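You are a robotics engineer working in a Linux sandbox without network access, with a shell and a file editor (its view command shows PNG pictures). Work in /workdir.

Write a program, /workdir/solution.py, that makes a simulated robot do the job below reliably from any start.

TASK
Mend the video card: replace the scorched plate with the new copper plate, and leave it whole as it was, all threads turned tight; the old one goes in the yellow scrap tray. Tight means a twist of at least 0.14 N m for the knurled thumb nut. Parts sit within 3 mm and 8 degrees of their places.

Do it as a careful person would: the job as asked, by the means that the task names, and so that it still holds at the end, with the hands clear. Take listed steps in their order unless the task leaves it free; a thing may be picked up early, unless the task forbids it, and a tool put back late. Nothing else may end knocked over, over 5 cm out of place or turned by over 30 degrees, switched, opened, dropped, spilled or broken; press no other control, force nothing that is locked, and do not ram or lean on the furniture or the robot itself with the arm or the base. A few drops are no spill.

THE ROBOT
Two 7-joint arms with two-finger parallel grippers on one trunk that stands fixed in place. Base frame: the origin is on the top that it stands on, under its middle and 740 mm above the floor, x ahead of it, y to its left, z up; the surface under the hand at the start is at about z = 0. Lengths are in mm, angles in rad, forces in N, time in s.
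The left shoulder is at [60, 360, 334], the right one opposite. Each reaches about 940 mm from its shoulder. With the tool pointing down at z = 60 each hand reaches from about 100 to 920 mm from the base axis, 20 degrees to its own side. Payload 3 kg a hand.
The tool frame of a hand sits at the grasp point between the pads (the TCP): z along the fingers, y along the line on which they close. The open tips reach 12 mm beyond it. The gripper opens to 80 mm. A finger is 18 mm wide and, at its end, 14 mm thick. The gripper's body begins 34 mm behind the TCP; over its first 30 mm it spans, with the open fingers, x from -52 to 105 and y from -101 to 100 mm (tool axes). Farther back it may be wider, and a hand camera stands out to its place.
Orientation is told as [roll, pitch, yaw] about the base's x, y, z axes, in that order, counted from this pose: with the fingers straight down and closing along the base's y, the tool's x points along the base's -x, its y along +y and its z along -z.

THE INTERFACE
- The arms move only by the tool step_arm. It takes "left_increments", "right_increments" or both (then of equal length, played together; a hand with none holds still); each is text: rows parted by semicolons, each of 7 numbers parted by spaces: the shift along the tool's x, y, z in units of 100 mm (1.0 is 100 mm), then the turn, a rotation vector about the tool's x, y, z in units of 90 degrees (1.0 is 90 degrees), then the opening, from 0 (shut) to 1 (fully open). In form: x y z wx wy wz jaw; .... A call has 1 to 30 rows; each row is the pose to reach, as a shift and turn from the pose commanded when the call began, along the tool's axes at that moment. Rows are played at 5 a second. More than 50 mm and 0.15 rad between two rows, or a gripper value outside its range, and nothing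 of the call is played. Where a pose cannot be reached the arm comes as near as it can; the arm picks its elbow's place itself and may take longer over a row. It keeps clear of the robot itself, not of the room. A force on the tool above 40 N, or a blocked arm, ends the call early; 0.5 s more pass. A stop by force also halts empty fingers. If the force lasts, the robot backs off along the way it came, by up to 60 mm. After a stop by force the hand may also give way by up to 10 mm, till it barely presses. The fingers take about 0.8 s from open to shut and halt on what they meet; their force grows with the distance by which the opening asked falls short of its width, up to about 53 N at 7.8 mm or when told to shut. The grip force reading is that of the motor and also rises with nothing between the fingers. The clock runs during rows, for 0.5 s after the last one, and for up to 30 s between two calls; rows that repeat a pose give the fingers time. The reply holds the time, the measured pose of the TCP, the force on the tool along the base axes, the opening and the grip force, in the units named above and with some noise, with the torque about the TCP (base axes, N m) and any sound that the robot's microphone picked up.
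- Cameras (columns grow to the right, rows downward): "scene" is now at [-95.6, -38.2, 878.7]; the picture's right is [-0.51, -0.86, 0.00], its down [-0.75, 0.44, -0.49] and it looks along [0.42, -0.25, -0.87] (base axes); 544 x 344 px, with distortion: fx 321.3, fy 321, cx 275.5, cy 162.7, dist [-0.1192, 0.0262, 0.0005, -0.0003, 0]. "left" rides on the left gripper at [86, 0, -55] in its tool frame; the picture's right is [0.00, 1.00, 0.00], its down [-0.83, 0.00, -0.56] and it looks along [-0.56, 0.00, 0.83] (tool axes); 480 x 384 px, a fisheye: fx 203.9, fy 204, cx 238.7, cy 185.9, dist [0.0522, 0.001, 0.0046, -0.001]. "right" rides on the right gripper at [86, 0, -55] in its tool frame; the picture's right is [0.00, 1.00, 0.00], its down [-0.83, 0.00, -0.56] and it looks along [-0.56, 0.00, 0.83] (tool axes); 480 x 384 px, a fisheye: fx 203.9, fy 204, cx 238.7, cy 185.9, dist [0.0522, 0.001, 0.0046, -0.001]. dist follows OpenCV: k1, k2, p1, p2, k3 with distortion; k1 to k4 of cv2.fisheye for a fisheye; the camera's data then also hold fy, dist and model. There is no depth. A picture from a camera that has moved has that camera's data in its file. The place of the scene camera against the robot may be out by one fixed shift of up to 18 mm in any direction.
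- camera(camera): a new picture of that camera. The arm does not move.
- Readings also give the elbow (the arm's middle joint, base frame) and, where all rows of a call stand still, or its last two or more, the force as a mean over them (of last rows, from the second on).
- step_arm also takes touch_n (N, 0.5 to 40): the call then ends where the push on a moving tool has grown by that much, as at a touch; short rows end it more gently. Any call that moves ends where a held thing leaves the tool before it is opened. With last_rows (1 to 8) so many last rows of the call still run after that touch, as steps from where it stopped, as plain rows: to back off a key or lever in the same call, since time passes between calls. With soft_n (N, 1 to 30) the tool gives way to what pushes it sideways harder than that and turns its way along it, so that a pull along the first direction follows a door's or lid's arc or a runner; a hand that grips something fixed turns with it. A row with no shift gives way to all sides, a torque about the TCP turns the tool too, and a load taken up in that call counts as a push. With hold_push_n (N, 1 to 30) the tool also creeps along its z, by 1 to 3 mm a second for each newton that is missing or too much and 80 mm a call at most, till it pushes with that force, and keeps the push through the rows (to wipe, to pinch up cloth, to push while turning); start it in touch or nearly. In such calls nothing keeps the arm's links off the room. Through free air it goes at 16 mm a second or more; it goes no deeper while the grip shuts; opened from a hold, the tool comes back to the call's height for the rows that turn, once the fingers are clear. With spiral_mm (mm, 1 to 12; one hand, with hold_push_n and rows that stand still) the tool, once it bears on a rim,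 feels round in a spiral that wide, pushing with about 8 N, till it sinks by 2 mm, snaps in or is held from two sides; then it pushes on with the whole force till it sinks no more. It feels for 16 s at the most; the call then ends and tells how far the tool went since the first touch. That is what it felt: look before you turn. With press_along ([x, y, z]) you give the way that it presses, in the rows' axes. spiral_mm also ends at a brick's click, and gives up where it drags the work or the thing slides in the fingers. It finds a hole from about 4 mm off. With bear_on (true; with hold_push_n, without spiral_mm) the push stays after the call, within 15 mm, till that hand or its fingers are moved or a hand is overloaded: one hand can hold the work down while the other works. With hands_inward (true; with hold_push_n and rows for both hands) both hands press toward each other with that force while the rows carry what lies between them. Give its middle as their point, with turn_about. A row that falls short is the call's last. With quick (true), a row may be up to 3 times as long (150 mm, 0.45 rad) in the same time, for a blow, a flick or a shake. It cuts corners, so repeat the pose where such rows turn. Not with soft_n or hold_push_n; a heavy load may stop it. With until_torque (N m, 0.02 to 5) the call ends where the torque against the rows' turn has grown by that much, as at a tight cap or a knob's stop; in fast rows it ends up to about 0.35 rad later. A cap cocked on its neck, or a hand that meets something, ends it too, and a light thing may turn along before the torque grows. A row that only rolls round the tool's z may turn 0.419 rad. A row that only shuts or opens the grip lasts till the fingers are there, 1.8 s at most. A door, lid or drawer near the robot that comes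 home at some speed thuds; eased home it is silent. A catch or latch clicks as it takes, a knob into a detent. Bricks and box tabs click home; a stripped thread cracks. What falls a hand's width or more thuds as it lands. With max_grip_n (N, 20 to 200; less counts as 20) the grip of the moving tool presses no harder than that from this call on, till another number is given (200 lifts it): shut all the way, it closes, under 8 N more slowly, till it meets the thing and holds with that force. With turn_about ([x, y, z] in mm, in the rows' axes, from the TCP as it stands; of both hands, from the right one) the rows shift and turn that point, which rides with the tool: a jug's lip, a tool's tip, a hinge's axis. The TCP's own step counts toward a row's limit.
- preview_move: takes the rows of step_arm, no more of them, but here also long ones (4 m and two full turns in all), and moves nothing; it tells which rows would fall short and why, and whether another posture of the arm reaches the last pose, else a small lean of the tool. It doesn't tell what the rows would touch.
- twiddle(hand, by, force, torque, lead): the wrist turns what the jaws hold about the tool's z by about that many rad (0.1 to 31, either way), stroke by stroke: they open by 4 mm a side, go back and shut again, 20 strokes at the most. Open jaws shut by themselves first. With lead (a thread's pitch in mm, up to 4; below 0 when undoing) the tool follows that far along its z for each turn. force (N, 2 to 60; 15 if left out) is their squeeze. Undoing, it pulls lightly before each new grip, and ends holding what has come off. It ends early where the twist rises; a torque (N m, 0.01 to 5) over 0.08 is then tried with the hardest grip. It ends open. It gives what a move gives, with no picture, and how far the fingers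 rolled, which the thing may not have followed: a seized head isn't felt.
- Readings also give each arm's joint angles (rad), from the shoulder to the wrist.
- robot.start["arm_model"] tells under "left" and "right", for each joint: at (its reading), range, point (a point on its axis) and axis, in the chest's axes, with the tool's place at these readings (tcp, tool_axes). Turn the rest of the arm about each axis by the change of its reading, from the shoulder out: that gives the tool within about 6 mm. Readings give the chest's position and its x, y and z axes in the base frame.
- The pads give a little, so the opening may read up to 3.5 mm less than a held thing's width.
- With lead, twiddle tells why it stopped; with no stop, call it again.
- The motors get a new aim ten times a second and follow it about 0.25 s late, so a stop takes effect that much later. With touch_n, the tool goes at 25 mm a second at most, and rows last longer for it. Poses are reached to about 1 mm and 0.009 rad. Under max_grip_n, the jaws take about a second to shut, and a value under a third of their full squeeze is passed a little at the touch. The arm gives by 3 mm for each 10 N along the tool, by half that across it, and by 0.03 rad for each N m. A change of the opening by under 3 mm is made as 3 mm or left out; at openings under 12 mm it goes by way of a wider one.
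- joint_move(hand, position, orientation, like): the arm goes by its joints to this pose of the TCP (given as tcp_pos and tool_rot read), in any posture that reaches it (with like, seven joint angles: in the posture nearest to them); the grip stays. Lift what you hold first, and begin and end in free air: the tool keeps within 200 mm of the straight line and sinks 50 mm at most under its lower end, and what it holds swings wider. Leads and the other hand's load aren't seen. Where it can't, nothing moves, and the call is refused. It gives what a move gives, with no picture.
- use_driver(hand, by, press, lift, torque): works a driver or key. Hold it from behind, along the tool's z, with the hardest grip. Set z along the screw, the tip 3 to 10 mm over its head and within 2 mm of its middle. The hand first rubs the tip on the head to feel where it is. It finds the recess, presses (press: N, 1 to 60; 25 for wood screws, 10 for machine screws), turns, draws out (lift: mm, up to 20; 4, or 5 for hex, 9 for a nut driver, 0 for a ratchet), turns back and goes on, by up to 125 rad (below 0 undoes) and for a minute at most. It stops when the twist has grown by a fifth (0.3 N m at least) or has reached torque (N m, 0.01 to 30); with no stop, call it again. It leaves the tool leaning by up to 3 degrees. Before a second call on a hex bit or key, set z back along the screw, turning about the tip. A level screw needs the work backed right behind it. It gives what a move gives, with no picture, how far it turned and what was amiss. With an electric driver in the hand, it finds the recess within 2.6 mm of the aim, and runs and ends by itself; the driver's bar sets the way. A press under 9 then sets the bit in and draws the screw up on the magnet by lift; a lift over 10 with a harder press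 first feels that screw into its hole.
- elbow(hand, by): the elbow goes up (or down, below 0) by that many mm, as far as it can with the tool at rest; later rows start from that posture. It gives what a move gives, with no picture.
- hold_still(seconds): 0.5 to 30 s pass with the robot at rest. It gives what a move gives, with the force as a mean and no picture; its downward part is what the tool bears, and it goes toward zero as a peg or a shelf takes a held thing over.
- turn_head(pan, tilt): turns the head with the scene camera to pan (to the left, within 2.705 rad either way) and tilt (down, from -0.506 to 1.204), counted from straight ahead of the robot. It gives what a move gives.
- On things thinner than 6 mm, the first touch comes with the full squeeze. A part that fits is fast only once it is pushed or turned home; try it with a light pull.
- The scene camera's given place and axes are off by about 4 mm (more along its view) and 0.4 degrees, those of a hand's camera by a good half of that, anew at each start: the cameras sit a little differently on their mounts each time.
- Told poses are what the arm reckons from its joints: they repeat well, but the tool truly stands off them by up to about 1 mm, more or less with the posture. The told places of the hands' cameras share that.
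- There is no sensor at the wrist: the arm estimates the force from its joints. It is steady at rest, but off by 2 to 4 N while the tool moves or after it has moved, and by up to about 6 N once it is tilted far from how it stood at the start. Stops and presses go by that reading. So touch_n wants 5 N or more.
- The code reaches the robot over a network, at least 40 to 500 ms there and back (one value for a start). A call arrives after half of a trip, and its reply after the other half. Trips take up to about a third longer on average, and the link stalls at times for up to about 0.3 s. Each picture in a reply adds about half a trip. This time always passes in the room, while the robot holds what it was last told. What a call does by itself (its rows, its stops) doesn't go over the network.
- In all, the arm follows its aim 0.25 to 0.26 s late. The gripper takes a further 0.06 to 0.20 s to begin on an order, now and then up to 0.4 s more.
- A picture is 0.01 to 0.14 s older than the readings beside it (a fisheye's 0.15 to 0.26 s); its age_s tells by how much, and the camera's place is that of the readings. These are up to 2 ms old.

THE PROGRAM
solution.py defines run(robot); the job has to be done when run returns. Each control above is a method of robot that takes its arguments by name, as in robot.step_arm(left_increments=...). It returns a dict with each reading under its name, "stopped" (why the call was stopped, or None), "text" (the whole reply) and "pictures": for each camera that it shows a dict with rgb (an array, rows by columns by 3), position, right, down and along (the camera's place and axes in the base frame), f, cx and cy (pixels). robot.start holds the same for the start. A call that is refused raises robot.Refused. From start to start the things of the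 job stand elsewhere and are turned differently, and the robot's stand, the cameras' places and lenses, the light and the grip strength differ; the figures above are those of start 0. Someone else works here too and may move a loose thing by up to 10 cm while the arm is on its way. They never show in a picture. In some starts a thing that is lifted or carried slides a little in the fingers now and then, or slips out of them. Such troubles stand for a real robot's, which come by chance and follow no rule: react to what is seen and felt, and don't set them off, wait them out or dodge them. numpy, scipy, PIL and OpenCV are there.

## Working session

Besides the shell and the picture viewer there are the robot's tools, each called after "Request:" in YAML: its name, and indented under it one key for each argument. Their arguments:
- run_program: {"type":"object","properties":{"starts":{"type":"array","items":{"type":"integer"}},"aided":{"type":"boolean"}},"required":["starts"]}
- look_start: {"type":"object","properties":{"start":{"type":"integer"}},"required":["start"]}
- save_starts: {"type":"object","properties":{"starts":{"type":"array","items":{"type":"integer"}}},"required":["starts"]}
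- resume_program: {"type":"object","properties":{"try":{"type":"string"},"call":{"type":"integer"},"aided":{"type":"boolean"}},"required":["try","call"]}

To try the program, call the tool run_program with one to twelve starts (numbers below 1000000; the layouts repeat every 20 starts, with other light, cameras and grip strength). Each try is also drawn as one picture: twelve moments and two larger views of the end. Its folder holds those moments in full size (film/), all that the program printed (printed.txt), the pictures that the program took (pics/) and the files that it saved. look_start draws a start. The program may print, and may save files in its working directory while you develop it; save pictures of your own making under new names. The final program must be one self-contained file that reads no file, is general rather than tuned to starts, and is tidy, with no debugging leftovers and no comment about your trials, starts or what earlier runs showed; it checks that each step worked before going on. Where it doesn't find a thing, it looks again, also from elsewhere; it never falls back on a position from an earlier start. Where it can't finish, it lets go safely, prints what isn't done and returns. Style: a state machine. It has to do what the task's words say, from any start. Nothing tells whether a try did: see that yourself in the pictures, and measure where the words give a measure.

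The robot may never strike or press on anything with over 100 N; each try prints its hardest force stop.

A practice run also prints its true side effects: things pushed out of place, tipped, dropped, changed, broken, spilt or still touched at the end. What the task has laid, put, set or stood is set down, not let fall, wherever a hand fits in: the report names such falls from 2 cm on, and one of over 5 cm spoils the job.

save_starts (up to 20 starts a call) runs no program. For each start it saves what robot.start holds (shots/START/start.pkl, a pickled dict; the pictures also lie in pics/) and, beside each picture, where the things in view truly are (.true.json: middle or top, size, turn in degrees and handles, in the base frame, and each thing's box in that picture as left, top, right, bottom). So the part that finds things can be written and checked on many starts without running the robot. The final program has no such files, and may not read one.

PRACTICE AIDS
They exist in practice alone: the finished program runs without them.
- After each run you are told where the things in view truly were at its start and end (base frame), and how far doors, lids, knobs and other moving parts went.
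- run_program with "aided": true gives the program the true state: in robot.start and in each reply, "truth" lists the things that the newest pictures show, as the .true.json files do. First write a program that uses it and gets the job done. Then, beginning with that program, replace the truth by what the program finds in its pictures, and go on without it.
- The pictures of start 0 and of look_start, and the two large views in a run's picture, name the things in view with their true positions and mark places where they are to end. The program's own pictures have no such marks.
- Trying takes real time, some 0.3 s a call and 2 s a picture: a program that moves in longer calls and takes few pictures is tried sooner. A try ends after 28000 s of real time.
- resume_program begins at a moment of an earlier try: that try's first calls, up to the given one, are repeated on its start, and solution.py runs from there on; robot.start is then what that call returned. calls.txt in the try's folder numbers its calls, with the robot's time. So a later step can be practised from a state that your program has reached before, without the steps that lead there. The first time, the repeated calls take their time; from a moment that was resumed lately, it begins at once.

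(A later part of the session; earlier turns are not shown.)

```bash
cd /workdir; cat src/70_job.py
```

```text
# ----------------------------------------------------------------------------- the job

MOST_TROUBLES_IN_A_STEP = 12
MOST_TROUBLES = 30
MOST_TURNS = 14
TIGHT_TWIST = 0.17
TURNING_GRIP = 32
LONGEST_SLIDE = 15.0
LEANS = ((0, 0, 0), (0.3, 0, 0), (-0.3, 0, 0), (0, 0.2, 0), (0, -0.2, 0))


class State(enum.Enum):
    SURVEY = 'find the card, the tray and the copper plate'
    UNDO_NUT = 'undo the thumb nuts'
    PARK_NUT = 'take the thumb nuts off'
    PARK_COOLER = 'take the shroud and the heat sink off'
    SCRAP_OLD_PLATE = 'put the scorched plate in the tray'
    FIT_NEW_PLATE = 'fit the copper plate'
    SEAT_COOLER = 'put the heat sink and the shroud back'
    SET_NUT = 'put the thumb nuts back'
    TIGHTEN_NUT = 'turn the thumb nuts tight'
    INSPECT = 'check the card'
    RECOVER = 'put things right after a trouble'
    DONE = 'done'


PUTTING_STATES = (State.SCRAP_OLD_PLATE, State.FIT_NEW_PLATE, State.SEAT_COOLER, State.SET_NUT)


class Job:
    """The state machine. A state's method does one step and checks it; what is known then gives the next state."""

    def __init__(self, robot):
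        self.robot, self.room = robot, Room()
        self.arms = {hand: Arm(robot, hand, self.room) for hand in SIDE}
        self.hand = Handling(self.arms['right'], self.room)
        self.card, self.views = None, []
        self.shroud = Part('shroud', SHROUD, self.room)
        self.sink = Part('heat sink', SINK, self.room)
        self.old_plate = Part('scorched plate', OLD_PLATE, self.room)
        self.new_plate = Part('copper plate', NEW_PLATE, self.room)
        self.tray = Part('tray', TRAY, self.room)
        self.nuts = [Part(name, NUT, self.room) for name in ('first nut', 'second nut')]
        self.surveyed = self.inspected = False
        self.step, self.part = State.SURVEY, None
        self.trouble, self.troubles = None, []

    @property
    def arm(self):
        return self.hand.arm

    def on_card(self, z, along=0.0):
        return self.card @ level(along, 0, z)

    def is_on_stud(self, nut):
        return nut is not self.hand.carried and nut.is_at(shifted(nut.home, z=2), 8)

    def next_step(self):
        """The state that comes next, and the part that it deals with."""
        if not self.surveyed:
            return State.SURVEY, None
        if not self.new_plate.fitted:
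            for nut in self.nuts:
                if not nut.is_parked():
                    return (State.UNDO_NUT if self.is_on_stud(nut) else State.PARK_NUT), nut
            for part in (self.shroud, self.sink):
                if not part.is_parked():
                    return State.PARK_COOLER, part
            if not self.old_plate.fitted:
                return State.SCRAP_OLD_PLATE, self.old_plate
            return State.FIT_NEW_PLATE, self.new_plate
        for part in (self.sink, self.shroud):
            if not part.fitted:
                return State.SEAT_COOLER, part
        for nut in reversed(self.nuts):
            if not nut.tight:
                return (State.TIGHTEN_NUT if self.is_on_stud(nut) else State.SET_NUT), nut
        return (State.DONE if self.inspected else State.INSPECT), None

    def run(self):
        state = self.step
        while state is not State.DONE:
            self.hand.variety = 4.0 * self.troubles.count((self.step, self.part))
            try:
                getattr(self, state.name.lower())()
            except (Trouble, self.robot.Refused) as trouble:
                print(f'Trouble at "{state.value}": {trouble}.')
                self.troubles.append((self.step, self.part))
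                if self.troubles.count(self.troubles[-1]) > MOST_TROUBLES_IN_A_STEP or len(self.troubles) > MOST_TROUBLES:
                    break
                self.trouble, state = trouble, State.RECOVER
            else:
                self.step, self.part = self.next_step()
                state = self.step
        self.let_go()
        steps = list(State)
        left = [later.value for later in steps[steps.index(self.step):steps.index(State.RECOVER)]]
        print('Not done: ' + '; '.join(left) + '.' if left else 'The card is mended.')

    def let_go(self):
        """Sets down what the hand may still hold, and takes the hand away."""
        hand, arm = self.hand, self.arm
        with contextlib.suppress(Trouble, self.robot.Refused):
            if hand.carried is not None:
                self.lay_aside(self.parking_spots(hand.carried))
        with contextlib.suppress(Trouble, self.robot.Refused):
            if hand.carried is not None:
                arm.lower(arm.aim[2, 3] - 12, 6, speed=20)
                hand.release()
            hand.open_fingers()
            arm.stand_by()

    # ---- finding things

    def use(self, hand):
        """Makes one arm the working one, with the other out of its way."""
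        self.arms[other(hand)].stand_by()
        self.hand.arm = self.arms[hand]

    def head_views(self):
        yield View(self.robot.camera(camera='scene')['pictures']['scene'])
        for arm in self.arms.values():
            arm.stand_by()
        for pan, tilt in ((0, 1.2), (-0.9, 1.1), (0.9, 1.1), (0, 0.8), (-1.8, 1.1), (1.8, 1.1)):
            self.robot.turn_head(pan=pan, tilt=tilt)
            yield View(self.robot.camera(camera='scene')['pictures']['scene'])

    def calibrate(self, views, place):
        """Corrects the working camera's mount from views of the shroud; gives that one's pose, or None."""
        place, quality, shift = fit_outline(views, SHROUD, redness, place, calibrate=True)
        if quality < 0.7:
            return None
        self.arm.lens_shift = shift
        return place

    def calibrate_closely(self, views):
        """Adds views from near to those from high up; gives the shroud's pose as the near ones show it."""
        near = self.hand.look_round(self.shroud.place[:3, 3], TRAVEL_HEIGHT + 5)
        place = self.calibrate(views + near, self.shroud.place)
        if place is None:
            raise Trouble('the shroud does not show clearly')
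        self.arm.calibrated = True
        return fit_outline(near, SHROUD, redness, place, reach=4.0)[0]

    def change_hands(self, part):
        """Lets the other arm go on if it can reach a part."""
        hand, room = self.arm.hand, self.room_at_rest()
        if not any(room.can_reach(other(hand), way_up(other(hand), part.place @ grip)[::-1]) for _, grip in part.kind.grips):
            return
        self.use(other(hand))
        try:
            if not self.arm.calibrated:
                self.calibrate_closely(self.hand.look_round(self.shroud.place[:3, 3], OVERVIEW_HEIGHT))
        except Trouble:
            self.use(hand)

    def overview(self, hand, spot):
        """Looks down on a spot with one hand; gives the card's pose if it lies there."""
        self.use(hand)
        self.views = self.hand.look_round(spot, OVERVIEW_HEIGHT)
        for guess in list(SHROUD.guesses(self.views, spot, SHROUD_TOP, 200)):
            place = self.calibrate(self.views, guess)
            if place is not None:
                return at_height(place, 0)
        return None

    def find_card(self):
        for head_view in self.head_views():
            for spot in red_patches(head_view)[:1]:
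                card = self.overview(min(SIDE, key=lambda hand: norm(spot - shoulder(hand))), spot)
                if card is not None:
                    return card
        raise Trouble('the card is not to be seen')

    def room_at_rest(self):
        """The room with nothing low on the table and the arms out of each other's way."""
        room = copy.copy(self.room)
        room.low, room.joints = {}, {side: REST for side in SIDE}
        return room

    def ease(self, hand):
        """How well an arm reaches the places of the job."""
        room = self.room_at_rest()
        parts = [self.sink, self.new_plate, self.old_plate, *self.nuts]
        reached = [np.mean([room.can_stand(hand, part.place @ grip) for _, grip in part.kind.grips]) for part in parts]
        reached.append(np.mean([room.can_stand(hand, self.tray.place @ grip) for _, grip in OLD_PLATE.grips]))
        return float(np.log(np.array(reached) + 0.001).sum()) + (0.5 if hand == self.arm.hand else 0.0)

    def note_card(self, card):
        self.card = card
        self.room.work = carry(card, (40, -100, 0))[:2]
        self.room.low.update(card_solids(card))
        self.shroud.begin_at(self.on_card(SHROUD_TOP))
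        self.sink.begin_at(self.on_card(FAN_TOP))
        self.old_plate.begin_at(self.on_card(SEAT_TOP))
        self.hand.pocket = self.old_plate.home
        for nut, end in zip(self.nuts, (1, -1)):
            nut.begin_at(self.on_card(NUT_TOP, end * STUD_SPACING))

    def may_lie_at(self, part, kind, place):
        """Whether a part could rest on something there, and no twin of it does."""
        points = carry(place, kind.body)
        under = max(solid.top * (solid.ground_distance(points).min() < 3) for solid in self.room.pieces(part.name))
        taken = part in self.nuts and any(nut.is_at(place, 18) for nut in self.nuts if nut is not part)
        return -5 < points[:, 2].min() < under + 8 and not taken

    def sightings(self, part, views, near, reach):
        """The kinds and poses in which views show a part round a pose, the likeliest first.

        It is taken to lie flat at a height that is known unless another pose fits clearly better.
        """
        def fitted(kind, start, spread, doubt):
            place, quality = kind.fit(views, start, spread)
            return doubt + 0.1 * gap(place, near)[0] / reach - quality, quality, kind, place

        def distinct(fits):
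            fits = cheapest_first(fits)
            return [fit for i, fit in enumerate(fits) if all(gap(fit[3], better[3])[0] > 30 for better in fits[:i])]

        def plausible(fits):
            return [fit for fit in fits if fit[1] > fit[2].sure and self.may_lie_at(part, *fit[2:])]

        fits = []
        for kind in (NUT, LYING_NUT) if part in self.nuts else (part.kind,):
            starts = [level(*near[:3, 3], yaw_of(near))] + [part.home] * int(gap(part.home, near)[0] < reach + 40)
            for z in {round(near[2, 3]), kind.size[2], kind.size[2] + BOARD_TOP, round(part.home[2, 3])}:
                starts += kind.guesses(views, near[:3, 3], z, reach)
            fits += [fitted(kind, start, LYING_FLAT, 0.0) for start in starts]
            fits += [fitted(kind, start, LEVEL_ANYWHERE, 0.05) for start in starts]
        for _ in range(2):
            if not any(fit[1] > CLEAR_FIT - 0.05 for fit in plausible(fits)):
                fits += [fitted(kind, place @ pose(turn=lean), ANY_POSE, 0.12)
                         for _, quality, kind, place in distinct(fits)[:3] if quality > 0.15 for lean in LEANS]
        return [fit[2:] for fit in distinct(plausible(fits))]

    def likely_places(self, part):
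        """Where a part was last, then where it shows from high up."""
        yield part.place
        for centre in (part.place, self.card):
            views = self.hand.look_round(centre[:2, 3], OVERVIEW_HEIGHT)
            yield from [place for _, place in self.sightings(part, views, part.place, 400)[:3]]

    def locate(self, part):
        """Looks for a part till it shows from near. On its stud or on the table, that tells more than the views do."""
        for near in self.likely_places(part):
            views = self.hand.look_round(near[:2, 3], 150)
            for kind, found in self.sightings(part, views, near, 70)[:1]:
                place = min((way for _, way in any_way_round(kind, [(0, found)])), key=lambda way: gap(way, part.place)[1])
                flat = level(*place[:3, 3], yaw_of(place))
                over_table = all(piece.ground_distance(place[:3, 3]) > 0 for piece in self.room.pieces(part.name))
                if kind is NUT and norm(place[:2, 3] - part.home[:2, 3]) < 4:
                    place = at_height(part.home, np.clip(place[2, 3], NUT_TOP, NUT_LOOSE_TOP))
                elif over_table and place[2, 3] < kind.size[2] + 4 and tilt_of(place) < (0.04 if kind.is_long else 0.1):
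                    place = kind.fit(views, at_height(flat, kind.size[2]))[0]
                elif tilt_of(place) < 0.04:
                    place = flat
                part.kind = kind
                part.put(place)
                return
        raise Trouble(f'the {part.name} is not to be seen')

    def parking_spots(self, part):
        """Free places on the table for a part, as (cost, pose)."""
        step, kind = 5, part.kind
        offsets = np.arange(-510, 511, step)
        ground = carry(self.card, grid(offsets, offsets))
        free = (np.nan_to_num(colour_at(self.views, bare, ground)).max(0) > 0.5).astype(np.uint8)
        free = cv2.distanceTransform(cv2.morphologyEx(free, cv2.MORPH_CLOSE, np.ones((5, 5))), cv2.DIST_L2, 5) * step
        for solid in [solid for name, solid in self.room.low.items() if name != part.name] + self.room.tall:
            free = np.minimum(free, solid.ground_distance(ground))
        cells = np.argwhere(norm(ground - self.card[:3, 3], axis=-1)[::3, ::3] < 400) * 3
        where = ground[cells[:, 0], cells[:, 1]]
        reach = norm((where - shoulder(self.arm.hand))[:, :2], axis=-1)
        effort = (norm(where - part.place[:3, 3], axis=-1) / 30 + np.maximum(np.abs(reach - 430) - 170, 0) / 8
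                  + np.maximum(110 - self.room.tall_slack(where[:, None] + (0, 0, 90), 0), 0) / 5)
        spots = []
        for yaw in np.arange(0, max(kind.period, 0.1), math.pi / 6):
            under = cells[:, None] + np.round(carry(level(0, 0, 0, yaw), kind.underside)[:, 1::-1] / step).astype(int)
            least = free[under[..., 0], under[..., 1]].min(-1)
            cost = np.where(least < 25, np.inf, effort + np.maximum(60 - least, 0) / 4)
            for _ in range(9 if kind.period else 16):
                best = cost.argmin()
                if np.isfinite(cost[best]):
                    spots.append((cost[best], level(*where[best, :2], kind.size[2], yaw_of(self.card) + yaw)))
                    cost[norm(where - where[best], axis=-1) < 55] = np.inf
        if not spots:
            raise Trouble('there is no free place on the table')
        cheapest = min(cost for cost, _ in spots)
        return any_way_round(kind, [(cost - cheapest, spot) for cost, spot in spots])

    def seats(self, part):
        """The poses in which a part is where it has to end, as (cost, pose)."""
        if part is self.old_plate:
            floor = at_height(self.tray.place, TRAY_FLOOR + OLD_PLATE.size[2])
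            return any_way_round(OLD_PLATE, [(0, floor), (2, floor @ level(0, 0, 0, math.pi / 4))])
        if part is self.new_plate:
            return any_way_round(NEW_PLATE, [(0, self.old_plate.home)])
        if part in self.nuts:
            seats = any_way_round(NUT, [(0, at_height(part.home, NUT_LOOSE_TOP))])
            return [(cost, seat @ KNOB_IN_NUT) for cost, seat in seats] if part.kind is LYING_NUT else seats
        return [(0, part.home)]

    # ---- the states

    def survey(self):
        self.room.work = None
        for arm in self.arms.values():
            arm.rise(OVERVIEW_HEIGHT + 20)
        card = self.find_card()
        tray = TRAY.find(self.views, card[:3, 3], TRAY.size[2], 450)
        plate = NEW_PLATE.find(self.views, card[:3, 3], HOLDER_TOP, 420)
        if tray is None or plate is None:
            raise Trouble('the tray or the copper plate is not to be seen')
        if (inv(card) @ tray)[1, 3] < 0:
            card = card @ level(0, 0, 0, math.pi)
        leaflet = find_leaflet(self.views, card)
        if leaflet is None:
            raise Trouble('the leaflet is not to be seen')
        self.room.tall = leaflet_solids(leaflet)
        self.tray.begin_at(tray)
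        self.new_plate.begin_at(plate)
        self.room.low['holder'] = holder_solid(self.views, plate)
        self.note_card(card)
        best = max(SIDE, key=self.ease)
        if best != self.arm.hand and self.overview(best, card[:3, 3]) is None:
            raise Trouble('the other hand does not see the card')
        self.note_card(at_height(self.calibrate_closely(self.views), 0))
        self.surveyed = True

    def undo_nut(self):
        """Ends with the nut in the hand, so that it can't catch in its thread again."""
        hand, arm, nut = self.hand, self.arm, self.part
        grip, stroke = hand.take_up_turning(nut, -1)
        start = arm.aim
        for _ in np.arange(0, MOST_TURNS, -stroke / (2 * math.pi)):
            squeeze = FULL_GRIP if nut.place[2, 3] < NUT_TOP + THREAD_PITCH else TURNING_GRIP
            start, whole = hand.turn(nut, start, stroke, squeeze)
            if whole and nut.place[2, 3] > NUT_LOOSE_TOP - 1:
                gripped, z = arm.aim, arm.tool[2, 3]
                if arm.move(shifted(gripped, z=5), speed=5, rest=1, touch_n=12) and arm.tool[2, 3] - z > 3:
                    nut.put(arm.tool @ inv(grip))
                    hand.lift(nut, grip)
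                    return
                arm.move(gripped)
            hand.wind_back(start, stroke)
        raise Trouble('the nut does not come off')

    def lay_aside(self, spots):
        """Sets the held part down on the table and looks where it lies."""
        hand, part = self.hand, self.hand.carried
        spot = hand.bring(spots)
        hand.set_down(spot)
        part.put(level(*part.place[:2, 3], spot[2, 3], yaw_of(part.place)))
        hand.confirm(part, 12)
        part.put(part.place)

    def keep_spot_for(self, part):
        """Marks the place where a part of the cooler is likely to be put once what lies on it is off."""
        room, low = self.room, self.room.low
        over = [self.shroud, part] + [nut for nut in self.nuts if not nut.is_parked()]
        room.low = {name: solid for name, solid in low.items() if name not in [upper.name for upper in over]}
        try:
            plans = room.plans(self.arm.hand, self.hand.skims(part, part.kind.grips, self.parking_spots(part)), 2)
        finally:
            room.low = low
        if plans:
            room.low['kept for the ' + part.name] = Box(plans[0][2][1], part.kind.size, ())

    def park(self, part, suits=lambda spot: True):
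        for later in (self.sink, self.shroud):
            if later is not part and not later.is_parked() and 'kept for the ' + later.name not in self.room.low:
                self.keep_spot_for(later)
        self.room.low.pop('kept for the ' + part.name, None)
        spots = [(cost, spot) for cost, spot in self.parking_spots(part) if suits(spot)]
        if self.hand.carried is None:
            self.hand.fetch(part, spots, spare=True)
        self.lay_aside(spots)

    def park_nut(self):
        self.park(self.part)

    def park_cooler(self):
        self.park(self.part)

    def scrap_old_plate(self):
        hand, plate = self.hand, self.old_plate
        hand.fetch(plate, self.seats(plate))
        spot = hand.bring(self.seats(plate))
        hand.confirm(self.tray, 12)
        hand.set_down(spot)
        plate.put(at_height(plate.place, spot[2, 3]))
        hand.confirm(plate, 15)
        plate.fitted = True

    def fit(self, part, entry, play):
        """Fetches a part and lowers it into a seat that begins so high above its end.

        A long part that has slid in the fingers shows well how it sits and is aimed anew; a small one is gripped anew.
        """
        hand, seats = self.hand, self.seats(part)
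        slid = hand.fetch(part, seats)
        for _ in range(4):
            if slid > (LONGEST_SLIDE if part.kind.is_long else FIRM_HOLD):
                raise Trouble(f'the {part.name} slid in the fingers')
            seat = hand.bring(seats)
            slid = hand.slide()
            if slid <= FIRM_HOLD:
                break
        else:
            raise Trouble(f'the {part.name} keeps sliding in the fingers')
        if not hand.insert(seat, entry, play):
            raise Trouble(f'the {part.name} does not go into its place')
        hand.release()
        if part.kind is LYING_NUT:
            part.kind = NUT
            part.put(seat @ inv(KNOB_IN_NUT))
            self.locate(part)
        else:
            part.put(seat)
            hand.confirm(part, 3)
        part.fitted = True

    def fit_new_plate(self):
        self.fit(self.new_plate, 3, 1.5)

    def seat_cooler(self):
        foot = self.part.home[2, 3] - self.part.kind.size[2]
        self.fit(self.part, STUD_TOP - foot, 2.0)

    def set_nut(self):
        self.fit(self.part, STUD_TOP + NUT.size[2] - NUT_LOOSE_TOP, 3.5)

    def tighten_nut(self):
        """Turns till the pads slip round the nut, which they do well before its thread would strip.

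        The twist's reading drifts as the arm moves, so only the twist that goes when the fingers open counts.
        It rises and falls as the pads pass the nut's corners, so the strokes differ in length.
        """
        hand, arm, nut = self.hand, self.arm, self.part
        _, longest = hand.take_up_turning(nut, 1)
        start, turns, twists = arm.aim, 0.0, []
        while sum(twist > TIGHT_TWIST for twist in twists) < 3:
            if turns > MOST_TURNS:
                raise Trouble('the nut does not come tight')
            seated = nut.place[2, 3] < NUT_TOP + 1
            stroke = longest - seated * (len(twists) % 3) * FLAT_ANGLE / 3
            start, whole = hand.turn(nut, start, stroke, TURNING_GRIP + 4 * max(0.0, turns - 10))
            turns += stroke / (2 * math.pi)
            gripping = arm.twist
            if whole and arm.set_jaw(TURNING_GAP):
                twists.append(gripping - arm.twist)
            hand.wind_back(start, stroke)
        print(f'The {nut.name} is tight with {sorted(twists)[-2]:.2f} N m.')
        nut.put(nut.home)
        nut.tight = True

    def inspect(self):
        views = self.hand.look_round(self.card[:3, 3], TRAVEL_HEIGHT + 15)
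        for part in (*self.nuts, self.shroud):
            place, quality = part.kind.fit(views, part.home, ANY_POSE)
            if quality < part.kind.sure or norm(place[:3, 3] - part.home[:3, 3]) > 2.5:
                self.part, part.tight = part, False
                raise Trouble(f'the {part.name} does not sit as it did')
        self.inspected = True

    def work_round(self, part):
        """Where the arm has found no way with a part, it moves that to an easier place or the other arm goes on, by turns."""
        if self.step in PUTTING_STATES and self.troubles.count((self.step, part)) % 2:
            with contextlib.suppress(NoWay):
                grips = self.hand.grips_for(part, self.seats(part))
                return self.park(part, lambda spot: any(self.hand.taking_cost(part, spot, grip) < 5 for grip in grips))
        return self.change_hands(part)

    def lies_in_tray(self, part):
        corners = carry(inv(self.tray.place) @ part.place, part.kind.body)
        return np.abs(corners[:, :2]).max() < TRAY.size[0] / 2 and corners[:, 2].max() < 0

    def recover(self):
        hand, part = self.hand, self.part
        if hand.carried is not None:
            self.lay_aside(self.parking_spots(hand.carried))
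        else:
            hand.open_fingers()
            if part is not None:
                self.locate(part)
        if part is self.old_plate:
            self.locate(self.tray)
            part.fitted = self.lies_in_tray(part)
        if part is not None and isinstance(self.trouble, NoWay):
            self.work_round(part)


def any_way_round(kind, targets):
    return [(cost, target @ level(0, 0, 0, yaw)) for cost, target in targets for yaw in kind.same_looks()]


def run(robot):
    Job(robot).run()
```

```bash
cd /workdir; cat src/30_planner.py src/40_arm.py
```

```text
# ----------------------------------------------------------------------------- keeping clear

COLUMNS = np.array([(66.0, -354.0), (66.0, 354.0)])
COLUMN_KEEP_OUT = 98.5
MAST_BAR = Box(level(-16, 0, 104), (178, 54, 18))
BASE_FEET = [Box(level(-30, y, 80), (130, 150, 80)) for y in (-360, 360)]
NEAR_BALLS, FAR_BALLS, MOVING_BALLS, HAND_BALLS = BALL_LINK <= 2, BALL_LINK >= 4, BALL_LINK >= 2, BALL_LINK == 7
SELF_PAIRS = (BALL_LINK[NEAR_BALLS, None] < 2) | (BALL_LINK[FAR_BALLS] > 4)
SELF_GAPS = BALL_RADIUS[NEAR_BALLS, None] + BALL_RADIUS[FAR_BALLS] + np.choose(BALL_LINK[FAR_BALLS] - 4, (24, 11, 0, 19))
UNSEEN_HEIGHT = 285.0
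WORK_RADIUS = 550.0
TRAVEL_HEIGHT = 115.0
TRAVEL_TILT = 0.68
AMPLE_SLACK = 16.0
ROUTE_MARGINS = (15, 10, 4)
WRIST_ROOM = 206.0
COLUMN_ROOM = 235.0
JOINT_WEIGHTS = np.array([1, 1, 1, 1, 0.7, 0.7, 0.25])


def cheapest_first(options):
    return sorted(options, key=lambda option: option[0])


def distances(a, b):
    square = (a * a).sum(-1)[..., :, None] + (b * b).sum(-1)[..., None, :] - 2 * a @ np.swapaxes(b, -1, -2)
    return np.sqrt(np.maximum(square, 0))


def mast_distance(points):
    x, y, z = np.moveaxis(points, -1, 0)
    radius = np.hypot(x, y)
    foot = np.hypot(np.maximum(radius - 50, 0), np.maximum(z - 48, 0))
    neck = np.hypot(np.maximum(radius - 40, 0), np.maximum(z - 120, 0))
    pole = np.hypot(x + 0.22 * np.maximum(z - 100, 0), y) - 28
    return np.minimum(np.minimum(foot, neck), np.minimum(pole, MAST_BAR.distance(points)))


def leaned(tool, towards, angle):
    """A tool's pose turned about its grasp point so that its back moves towards a level direction."""
    axis = np.cross((0, 0, 1), towards)
    return pose(tool[:3, 3], max(angle, 0.0) * axis / max(norm(axis), 1e-9)) @ level(*-tool[:3, 3]) @ tool


def raised(hand, tool, rise):
    """A tool's pose lifted, and righted if it lies very flat.

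    It first keeps to the plane of its pads. Near the arm's own column it moves out once it is clear,
    and leans to give the wrist room.
    """
    tool = shifted(tool, *-tool[:2, 1] * tool[2, 1] / (1.01 - tool[2, 1] ** 2) * np.clip(rise, 0, 35))
    away = (tool[:3, 3] - shoulder(hand)) * (1, 1, 0)
    top = shifted(tool, *away[:2] / norm(away) * np.clip(min(rise - 35, COLUMN_ROOM - norm(away)), 0, None), rise)
    top = leaned(top, top[:3, 2], (tilt_of(top) - TRAVEL_TILT) * np.clip(rise / 35, 0, 1))
    out = (carry(top, (0, 0, -TOOL_LENGTH)) - shoulder(hand)) * (1, 1, 0)
    return leaned(top, out, min(min(rise, top[2, 3] - 70) / 100, (WRIST_ROOM - norm(out)) / TOOL_LENGTH))


def way_up(hand, tool):
    """Poses from a tool's up to the height of travel."""
    rise = max(TRAVEL_HEIGHT - tool[2, 3], 35)
    return [raised(hand, tool, rise * share) for share in (0, 0.3, 0.62, 1)]


def unsteadiness(hand, postures, tools):
    """The cost of coming near a singular posture low over the table: there the force readings run wild."""
    low = [tool[2, 3] < TRAVEL_HEIGHT - 20 for tool in tools]
    if not any(low):
        return 0.0
    jacobians = jacobian_of(*link_frames(follow(hand, postures, tools)[:, low]))
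    return 500 * np.maximum(0.055 - np.linalg.svd(jacobians, compute_uv=False)[..., -1].min(-1), 0)


@dataclasses.dataclass
class Load:
    """What a hand carries: its points in the tool's frame, the tool's pose while it is level, and how far it may lean."""

    points: np.ndarray
    upright: np.ndarray
    lean: float


NO_LOAD = Load(np.zeros((0, 3)), FINGERS_DOWN, 0.75)


class Room:
    """What the arms keep clear of: the robot itself, the table and the things seen on it.

    Away from the place of work, and everywhere until that has been seen, they stay high.
    """

    def __init__(self):
        self.work = None
        self.tall = []
        self.low = {}
        self.joints = {}
        self.load = NO_LOAD
        self.passed = {hand: np.zeros((0, 7)) for hand in SIDE}

    @contextlib.contextmanager
    def carrying(self, kind, grip):
        self.load = Load(carry(inv(grip), kind.body), pose(turn=turn_of(grip)), kind.lean)
        try:
            yield
        finally:
            self.load = NO_LOAD

    def tall_slack(self, balls, radius):
        """By how many mm balls are clear of the robot's fixed parts and the tall things, beyond the margins."""
        parts = [mast_distance(balls) - 7]
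        parts += [np.maximum(norm(balls[..., :2] - column, axis=-1) - COLUMN_KEEP_OUT, balls[..., 2] - 190)
                  for column in COLUMNS]
        parts += [foot.distance(balls) - 20 for foot in BASE_FEET]
        parts += [solid.distance(balls) - 8 for solid in self.tall]
        return (np.minimum.reduce(parts) - radius).min(-1)

    def fixed_slack(self, balls, radius):
        """The same for all that doesn't move."""
        underside = balls[..., 2] - radius
        seen = -1000.0 if self.work is None else WORK_RADIUS - norm(balls[..., :2] - self.work, axis=-1) - radius
        parts = [np.maximum(underside - UNSEEN_HEIGHT, seen), 4 * (underside - 12)]
        parts += [5 * (solid.distance(balls) - radius) for solid in self.low.values()]
        return np.minimum(np.minimum.reduce(parts).min(-1), self.tall_slack(balls, radius))

    def pieces(self, but=None):
        return [piece for name, solid in self.low.items() if name != but for piece in solid.pieces]

    def finger_room(self, hand, tool, opening, but):
        """By how many mm the open fingers miss the table and all things but one as they come down to a pose."""
        finger = FINGER + (0, opening / 2, 0)
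        points = carry_each([raised(hand, tool, rise) for rise in (1, 10, 20)], np.vstack([finger, finger * (1, -1, 1)]))
        return min(points[..., 2].min(), *(piece.distance(points).min() for piece in self.pieces(but)))

    def hand_slack(self, tools):
        return self.fixed_slack(carry_each(tools, BALL_CENTRE[HAND_BALLS]), BALL_RADIUS[HAND_BALLS])

    def slack(self, hand, joints, travelling=False):
        """By how many mm postures are clear of everything, beyond the margins."""
        joints = np.asarray(joints, float)
        load = self.load
        balls, held = arm_shape(hand, np.nan_to_num(joints), np.vstack([load.upright[2, :3], (0, 0, 0), load.points]))
        moving, radius = balls[..., MOVING_BALLS, :], BALL_RADIUS[MOVING_BALLS]
        own = distances(balls[..., NEAR_BALLS, :], balls[..., FAR_BALLS, :]) - SELF_GAPS
        partner = arm_shape(other(hand), self.joints[other(hand)])[0]
        ends = np.sort(200 * np.minimum(joints - JOINT_LOW, JOINT_HIGH - joints) - 8, -1)
        parts = [
            ends[..., 0] if travelling else np.maximum(ends[..., 0], np.minimum(ends[..., 1] - 10, 9)),
            100 * (joints[..., 3] - 0.5),
            own[..., SELF_PAIRS].min(-1),
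            ((distances(moving, partner) - BALL_RADIUS).min(-1) - radius - 25).min(-1),
            self.fixed_slack(moving, radius),
        ]
        if travelling:
            up, tcp = held[..., 0, 2] - held[..., 1, 2], held[..., 1, :]
            parts += [self.fixed_slack(held[..., 1:, :], np.r_[20.0, np.zeros(len(load.points))])]
            parts += [3 * (tcp[..., 2] - TRAVEL_HEIGHT + 12), 200 * (load.lean - np.arccos(np.clip(up, -1, 1)))]
            parts += [solid.distance(tcp) - 55 for solid in self.tall]
        return np.where(np.isnan(joints).any(-1), -1000.0, np.minimum.reduce(parts))

    def slack_along(self, hand, postures, tools):
        return self.slack(hand, follow(hand, postures, tools)).min(-1)

    def starts_for(self, hand, tools, most=24):
        """Postures at the first of close tool poses that can follow the rest, with their least slack."""
        postures = postures_at(hand, tools[0])
        postures = postures[np.abs(postures[:, 2]) < 2.3]
        slack = self.slack(hand, postures, travelling=True)
        postures, slack = postures[slack > 0], slack[slack > 0]
        keep = np.unique(np.linspace(0, len(postures) - 1, min(most, len(postures))).astype(int))
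        postures, slack = postures[keep], slack[keep]
        if len(postures) and len(tools) > 1:
            slack = np.minimum(slack, self.slack_along(hand, postures, tools[1:]))
        return postures[slack > 0], slack[slack > 0]

    def plans(self, hand, options, wanted, from_here=False):
        """The best of the (cost, path, detail) options, which come cheapest first, as (posture, path, detail)."""
        joints, found, merits, effort = self.joints[hand], [], [], 0
        least = -4.0 if from_here else 0.0
        for cost, path, detail in options:
            better = sum(merit > AMPLE_SLACK - cost - 3 for merit in merits)
            if better >= wanted or effort > (25 if better else 60 if found else 120):
                break
            tools = densify(path, 30, 0.3)
            if self.hand_slack(tools or path).min() <= least:
                continue
            effort += 1
            if from_here:
                postures, slack = joints[None], self.slack_along(hand, [joints], tools)
            else:
                postures, slack = self.starts_for(hand, path[:1] + tools)
            if len(slack) and slack.max() > least:
                merit = np.minimum(slack, AMPLE_SLACK) + 0.02 * np.minimum(slack, 60) - cost
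                merit -= unsteadiness(hand, postures, tools)
                merits.append(merit.max())
                effort_to_get_there = 1.5 * np.abs(postures - joints) @ JOINT_WEIGHTS
                found += [(loss, (posture, path, detail)) for loss, posture in zip(effort_to_get_there - merit, postures)]
        return [plan for _, plan in cheapest_first(found)]

    def can_stand(self, hand, tool):
        return self.hand_slack([tool])[0] > 0 and (self.slack(hand, postures_at(hand, tool, 0.08)) > 0).any()

    def can_reach(self, hand, path):
        """Whether the arm can follow a path that begins at the height of travel."""
        return self.hand_slack(path).min() > 0 and len(self.starts_for(hand, path[:1] + densify(path, 30, 0.3))[0]) > 0

    def free_ones(self, hand, postures, margin):
        return postures[self.slack(hand, postures, travelling=True) > margin + 1]

    def free_between(self, hand, a, b, margin):
        span = np.abs(b - a).max()
        share = np.linspace(0, 1, 3 + int(span / 0.04))
        slack = self.slack(hand, a + share[:, None] * (b - a), travelling=True)
        near_ends = np.minimum(min(slack[0] - 2, 0) + 40 * span * share,
                               min(slack[-1] - 2, 0) + 40 * span * (1 - share))
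        return (slack >= np.minimum(near_ends, margin)).all()

    def waypoints(self, hand, start, goal, seed):
        """Free postures round two ends and between them, the more and the farther out the higher the seed."""
        chance = np.random.default_rng(seed)
        ends = [tool_pose(hand, start), tool_pose(hand, goal)]
        ways = [(0, 0, 1)] + [(math.cos(yaw), math.sin(yaw), 0.3) for yaw in np.arange(8) * math.pi / 4 + seed]
        groups = [(3, follow(hand, [end], [shifted(tool, *30 * i * np.array(way)) for i in range(1, 9)])[0, 1::2])
                  for end, tool in zip((start, goal), ends) for way in ways]
        for end in (start, goal):
            groups += [(12, end + chance.normal(0, spread, (150, 7))) for spread in (0.1, 0.25)]
        between, load = [], self.load
        for share in chance.random(80 + 80 * seed):
            position = ends[0][:3, 3] + share * (ends[1] - ends[0])[:3, 3] + chance.normal(0, 140 + 40 * seed, 3)
            position[2] = max(position[2] if load is NO_LOAD or seed else 0, TRAVEL_HEIGHT + 50 * chance.random())
            lean = chance.normal(0, (load.lean / 3, load.lean / 3, 0))
            between.append(postures_at(hand, pose(position, lean) @ level(0, 0, 0, 7 * chance.random()) @ load.upright, 0.1))
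        between = chance.permutation(np.concatenate(between))[:1200 + 1200 * seed]
        if tilt_of(load.upright) < load.lean / 4:
            between[:, 6] = start[6] + chance.uniform(-0.2, 1.2, len(between)) * (goal - start)[6]
            between[:, 6] += chance.normal(0, 0.4 + 0.3 * seed, len(between))
        groups.append((220 + 120 * seed, between))
        return np.concatenate([self.free_ones(hand, group, ROUTE_MARGINS[seed])[:count] for count, group in groups])

    def remember(self, hand, postures):
        """Keeps the postures of a route as waypoints, so that a narrow way is found again."""
        for posture in postures:
            if not (np.abs(self.passed[hand] - posture).max(-1) < 0.03).any():
                self.passed[hand] = np.vstack([self.passed[hand], posture])

    def route(self, hand, start, goal, seed=0):
        """Postures that lead from one to another by straight joint moves, or None."""
        margin = ROUTE_MARGINS[seed]
        if seed == 0 and self.free_between(hand, start, goal, margin):
            self.remember(hand, (start, goal))
            return [goal]
        passed = self.free_ones(hand, self.passed[hand], margin - 6)
        nodes = np.vstack([start, goal, passed, self.waypoints(hand, start, goal, seed)])
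        length = norm((nodes[:, None] - nodes) * JOINT_WEIGHTS, axis=-1)
        cost = length + 0.3 * length ** 2 + 0.3
        cost[0, 1] = 0
        free = set()
        for _ in range(600):
            before = dijkstra(cost, indices=0, return_predecessors=True)[1]
            if before[1] < 0:
                return None
            chain = [1]
            while chain[0] != 0:
                chain.insert(0, before[chain[0]])
            edges = [edge for edge in zip(chain, chain[1:]) if edge not in free]
            for i, j in edges:
                if self.free_between(hand, nodes[i], nodes[j], margin):
                    free.add((i, j))
                else:
                    cost[i, j] = cost[j, i] = 0
            if free.issuperset(edges):
                self.remember(hand, nodes[chain])
                return list(nodes[chain[1:]])
        return None

    def height_under(self, points, margin):
        """The top of the highest low thing near each point."""
        tops = [np.where(solid.ground_distance(points) < margin, solid.top, 0.0) for solid in self.low.values()]
        return np.maximum.reduce(tops + [np.zeros(points.shape[:-1])])

    def skim(self, path, underside):
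        """A path's poses, each set as low as lets points of the tool's frame pass over the things on the table."""
        tools = path[:1] + densify(path, 20, 0.2)
        points = carry_each(tools, underside)
        lifts = (np.maximum(self.height_under(points, 30) + 11, 38) - points[..., 2]).max(-1)
        heights = np.array([tool[2, 3] for tool in tools]) + lifts
        steps = np.arange(len(tools))
        heights = (heights - 15 * np.abs(steps[:, None] - steps)).max(-1)
        return [at_height(tool, z) for tool, z in zip(tools, heights)]


# ----------------------------------------------------------------------------- moving an arm

REST = np.array([-1.2, -0.15, 0.0, 1.9, 0.0, 1.8, -0.8])
ROLL_STEP = 0.4
TURN_STEP = 0.14
HOP = 0.4
SOFT_GRIP = 20
FULL_GRIP = 200


class Trouble(Exception):
    """A step did not work out; the job looks again and tries anew."""


class NoWay(Trouble):
    """The arm can't get to where it is needed."""


class Bumped(Trouble):
    """The arm has met something on a way that seemed free."""


def rows_text(start, rows):
    """(pose, opening) rows as the robot takes them, with turns that count on past a half turn."""
    lines, before = [], np.zeros(3)
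    for tool, jaw in rows:
        step = inv(start) @ tool
        turn = turn_of(step)
        axis = turn / max(norm(turn), 1e-9)
        before = min((turn, turn - 2 * math.pi * axis), key=lambda choice: norm(choice - before))
        lines.append(' '.join('%.5f' % value for value in (*step[:3, 3] / 100, *before / (math.pi / 2), jaw)))
    return '; '.join(lines)


def rolled(tool, angle, rise=0.0):
    """Close poses that turn the tool clockwise about the upright through its grasp point while it rises."""
    axis, step = (np.array([0.0, 0.0, 1.0]), ROLL_STEP) if tilt_of(tool) < 0.05 else (-tool[2, :3], TURN_STEP)
    count = math.ceil(abs(angle) / step)
    return [shifted(tool @ pose(turn=axis * angle * i / count), z=rise * i / count) for i in range(1, count + 1)]


class Arm:
    """One arm: its readings, the pose it was last told, its camera and its moves."""

    def __init__(self, robot, hand, room):
        self.robot, self.hand, self.room = robot, hand, room
        self.take(robot.start)
        self.aim = self.tool.copy()
        self.jaw = min(1.0, self.width / 80)
        self.lens_shift, self.calibrated = np.zeros(6), False
        self.whites = [white_of(robot.start['pictures'][hand])]

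    def take(self, reply):
        def reading(name):
            return np.array(reply[f'{self.hand}_{name}'], float)

        self.stopped = reply['stopped']
        self.tool = pose(reading('tcp_pos'), Rotation.from_euler('xyz', reading('tool_rot')).as_rotvec()) @ FINGERS_DOWN
        self.force = reading('mean force' if f'{self.hand}_mean force' in reply else 'force')
        self.twist = reading('moment')[2]
        self.width = float(reading('grip_width'))
        self.joints = self.room.joints[self.hand] = reading('joint angles')

    def look(self):
        picture = self.robot.camera(camera=self.hand)['pictures'][self.hand]
        if self.tool[2, 3] > UNSEEN_HEIGHT:
            self.whites.append(white_of(picture))
        return View(picture, self.lens_shift, self.tool, self.width, np.median(self.whites, 0))

    def play(self, rows, **options):
        """Plays (pose, opening) rows; tells whether the arm got to the last one."""
        for first in range(0, len(rows), 30):
            part = rows[first:first + 30]
            self.take(self.robot.step_arm(**{self.hand + '_increments': rows_text(self.aim, part)}, **options))
            self.aim, self.jaw = part[-1]
            distance, angle = gap(self.aim, self.tool)
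            if self.stopped or distance > 6 or angle > 0.06:
                self.aim = self.tool.copy()
                return False
        return True

    def move(self, *path, speed=120.0, jaw=None, rest=0, **options):
        jaw = self.jaw if jaw is None else jaw
        tools = densify([self.aim, *path], speed / 5, TURN_STEP)
        return self.play([(tool, jaw) for tool in tools + tools[-1:] * rest], **options)

    def set_jaw(self, width, **options):
        return self.play([(self.aim, min(1.0, width / 80))] * 3, **options)

    def shut(self):
        """Shuts the fingers, softly at first: if one of them meets a fixed thing early, the arm has time to give."""
        return self.set_jaw(0, max_grip_n=SOFT_GRIP) and self.set_jaw(0, max_grip_n=FULL_GRIP)

    def settle(self, target, lever=10.0, close=0.35):
        """Corrects the aim till the tool stands at a pose that it is near, coming down on it each time."""
        for _ in range(5):
            miss = inv(self.tool) @ target
            ends = np.array([(-lever, 0, 0), (lever, 0, 0)])
            if norm((carry(miss, ends) - ends) * (1, 1, 0.6), axis=-1).max() < close:
                return
            aim = self.aim @ blend(np.eye(4), miss, 0.65)
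            if not self.move(shifted(aim, z=4), aim, speed=40, rest=1):
                raise Trouble('the hand did not get to its place')

    def lower(self, depth, force=5.0, speed=15.0):
        """Goes straight down till it touches; tells whether it did."""
        self.move(shifted(self.aim, z=-depth), speed=speed, touch_n=force)
        return bool(self.stopped)

    def feel_round(self, radius, force=5.0):
        """Bears down and feels round in a spiral for the opening that the held thing fits."""
        down = self.aim[2, :3] * -1
        self.play([(self.aim, self.jaw)] * 3, hold_push_n=force, spiral_mm=radius, press_along=down.tolist())
        self.aim = self.tool.copy()

    def hover(self, tool, rise, **options):
        """Goes up or down to a height over a pose."""
        now = self.aim[2, 3] - tool[2, 3]
        rises = np.linspace(now, rise, 2 + int(abs(rise - now) / 22))[1:]
        return self.move(*(raised(self.hand, tool, height) for height in rises), **options)

    def rise(self, height=TRAVEL_HEIGHT, **options):
        if self.aim[2, 3] < height - 1:
            self.hover(self.aim, height - self.aim[2, 3], **options)

    def can_follow(self, path):
        rows = densify([self.aim, *path], 400, 1.5)
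        if len(rows) > 30:
            rows = rows[:3] + rows[3:-3:math.ceil((len(rows) - 6) / 24)] + rows[-3:]
        text = rows_text(self.aim, [(tool, self.jaw) for tool in rows])
        return 'would fall short' not in self.robot.preview_move(**{self.hand + '_increments': text})['text']

    def hop(self, joints):
        tool = tool_pose(self.hand, joints)
        angles = Rotation.from_matrix((tool @ FINGERS_DOWN)[:3, :3]).as_euler('xyz')
        try:
            self.take(self.robot.joint_move(hand=self.hand, position=tool[:3, 3].tolist(),
                                            orientation=angles.tolist(), like=joints.tolist()))
        except self.robot.Refused:
            return False
        arrived = not self.stopped and gap(tool, self.tool)[0] < 6
        self.aim = tool if arrived else self.tool.copy()
        if self.stopped:
            raise Bumped('the arm met something on its way')
        return arrived and norm(np.subtract(*link_frames([joints, self.joints])[0]), axis=-1).max() < 35

    def travel(self, goal, seeds=(0, 1, 2)):
        """Goes to a posture through free air, in hops short enough to keep to the route; tells whether it got there."""
        for seed in seeds:
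            route = self.room.route(self.hand, self.joints, goal, seed)
            if route is None:
                continue
            hops = []
            for a, b in zip([self.joints] + route, route):
                count = max(1, math.ceil(np.abs((b - a) * JOINT_WEIGHTS).max() / HOP))
                hops += [a + (b - a) * i / count for i in range(1, count + 1)]
            if all(self.hop(joints) for joints in hops):
                return True
        return False

    def stand_by(self):
        self.rise()
        return self.travel(REST)

    def get_ready(self, options, wanted=6):
        """Travels to the start of the best (cost, path, detail) option that it can follow; gives the detail.

        After one that fails it tries those in other postures first, and narrow routes last.
        """
        self.rise()
        plans, unreached = self.room.plans(self.hand, options, wanted), []
        for _ in range(min(6, len(plans))):
            posture, path, detail = plans.pop(0)
            if not self.travel(posture, seeds=(0, 1)):
                unreached.append((posture, path, detail))
            elif self.can_follow(path):
                return detail
            plans.sort(key=lambda plan: np.abs((plan[0] - posture) * JOINT_WEIGHTS).max() < 0.5)
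        for posture, path, detail in unreached:
            if self.travel(posture, seeds=(2,)) and self.can_follow(path):
                return detail
        raise NoWay('the arm found no way')

    def way_on(self, options):
        """The detail of the best option that the arm can follow as it stands."""
        for _, path, detail in self.room.plans(self.hand, options, 3, from_here=True)[:8]:
            if self.can_follow(path):
                return detail
        raise NoWay('the arm found no way on')
```

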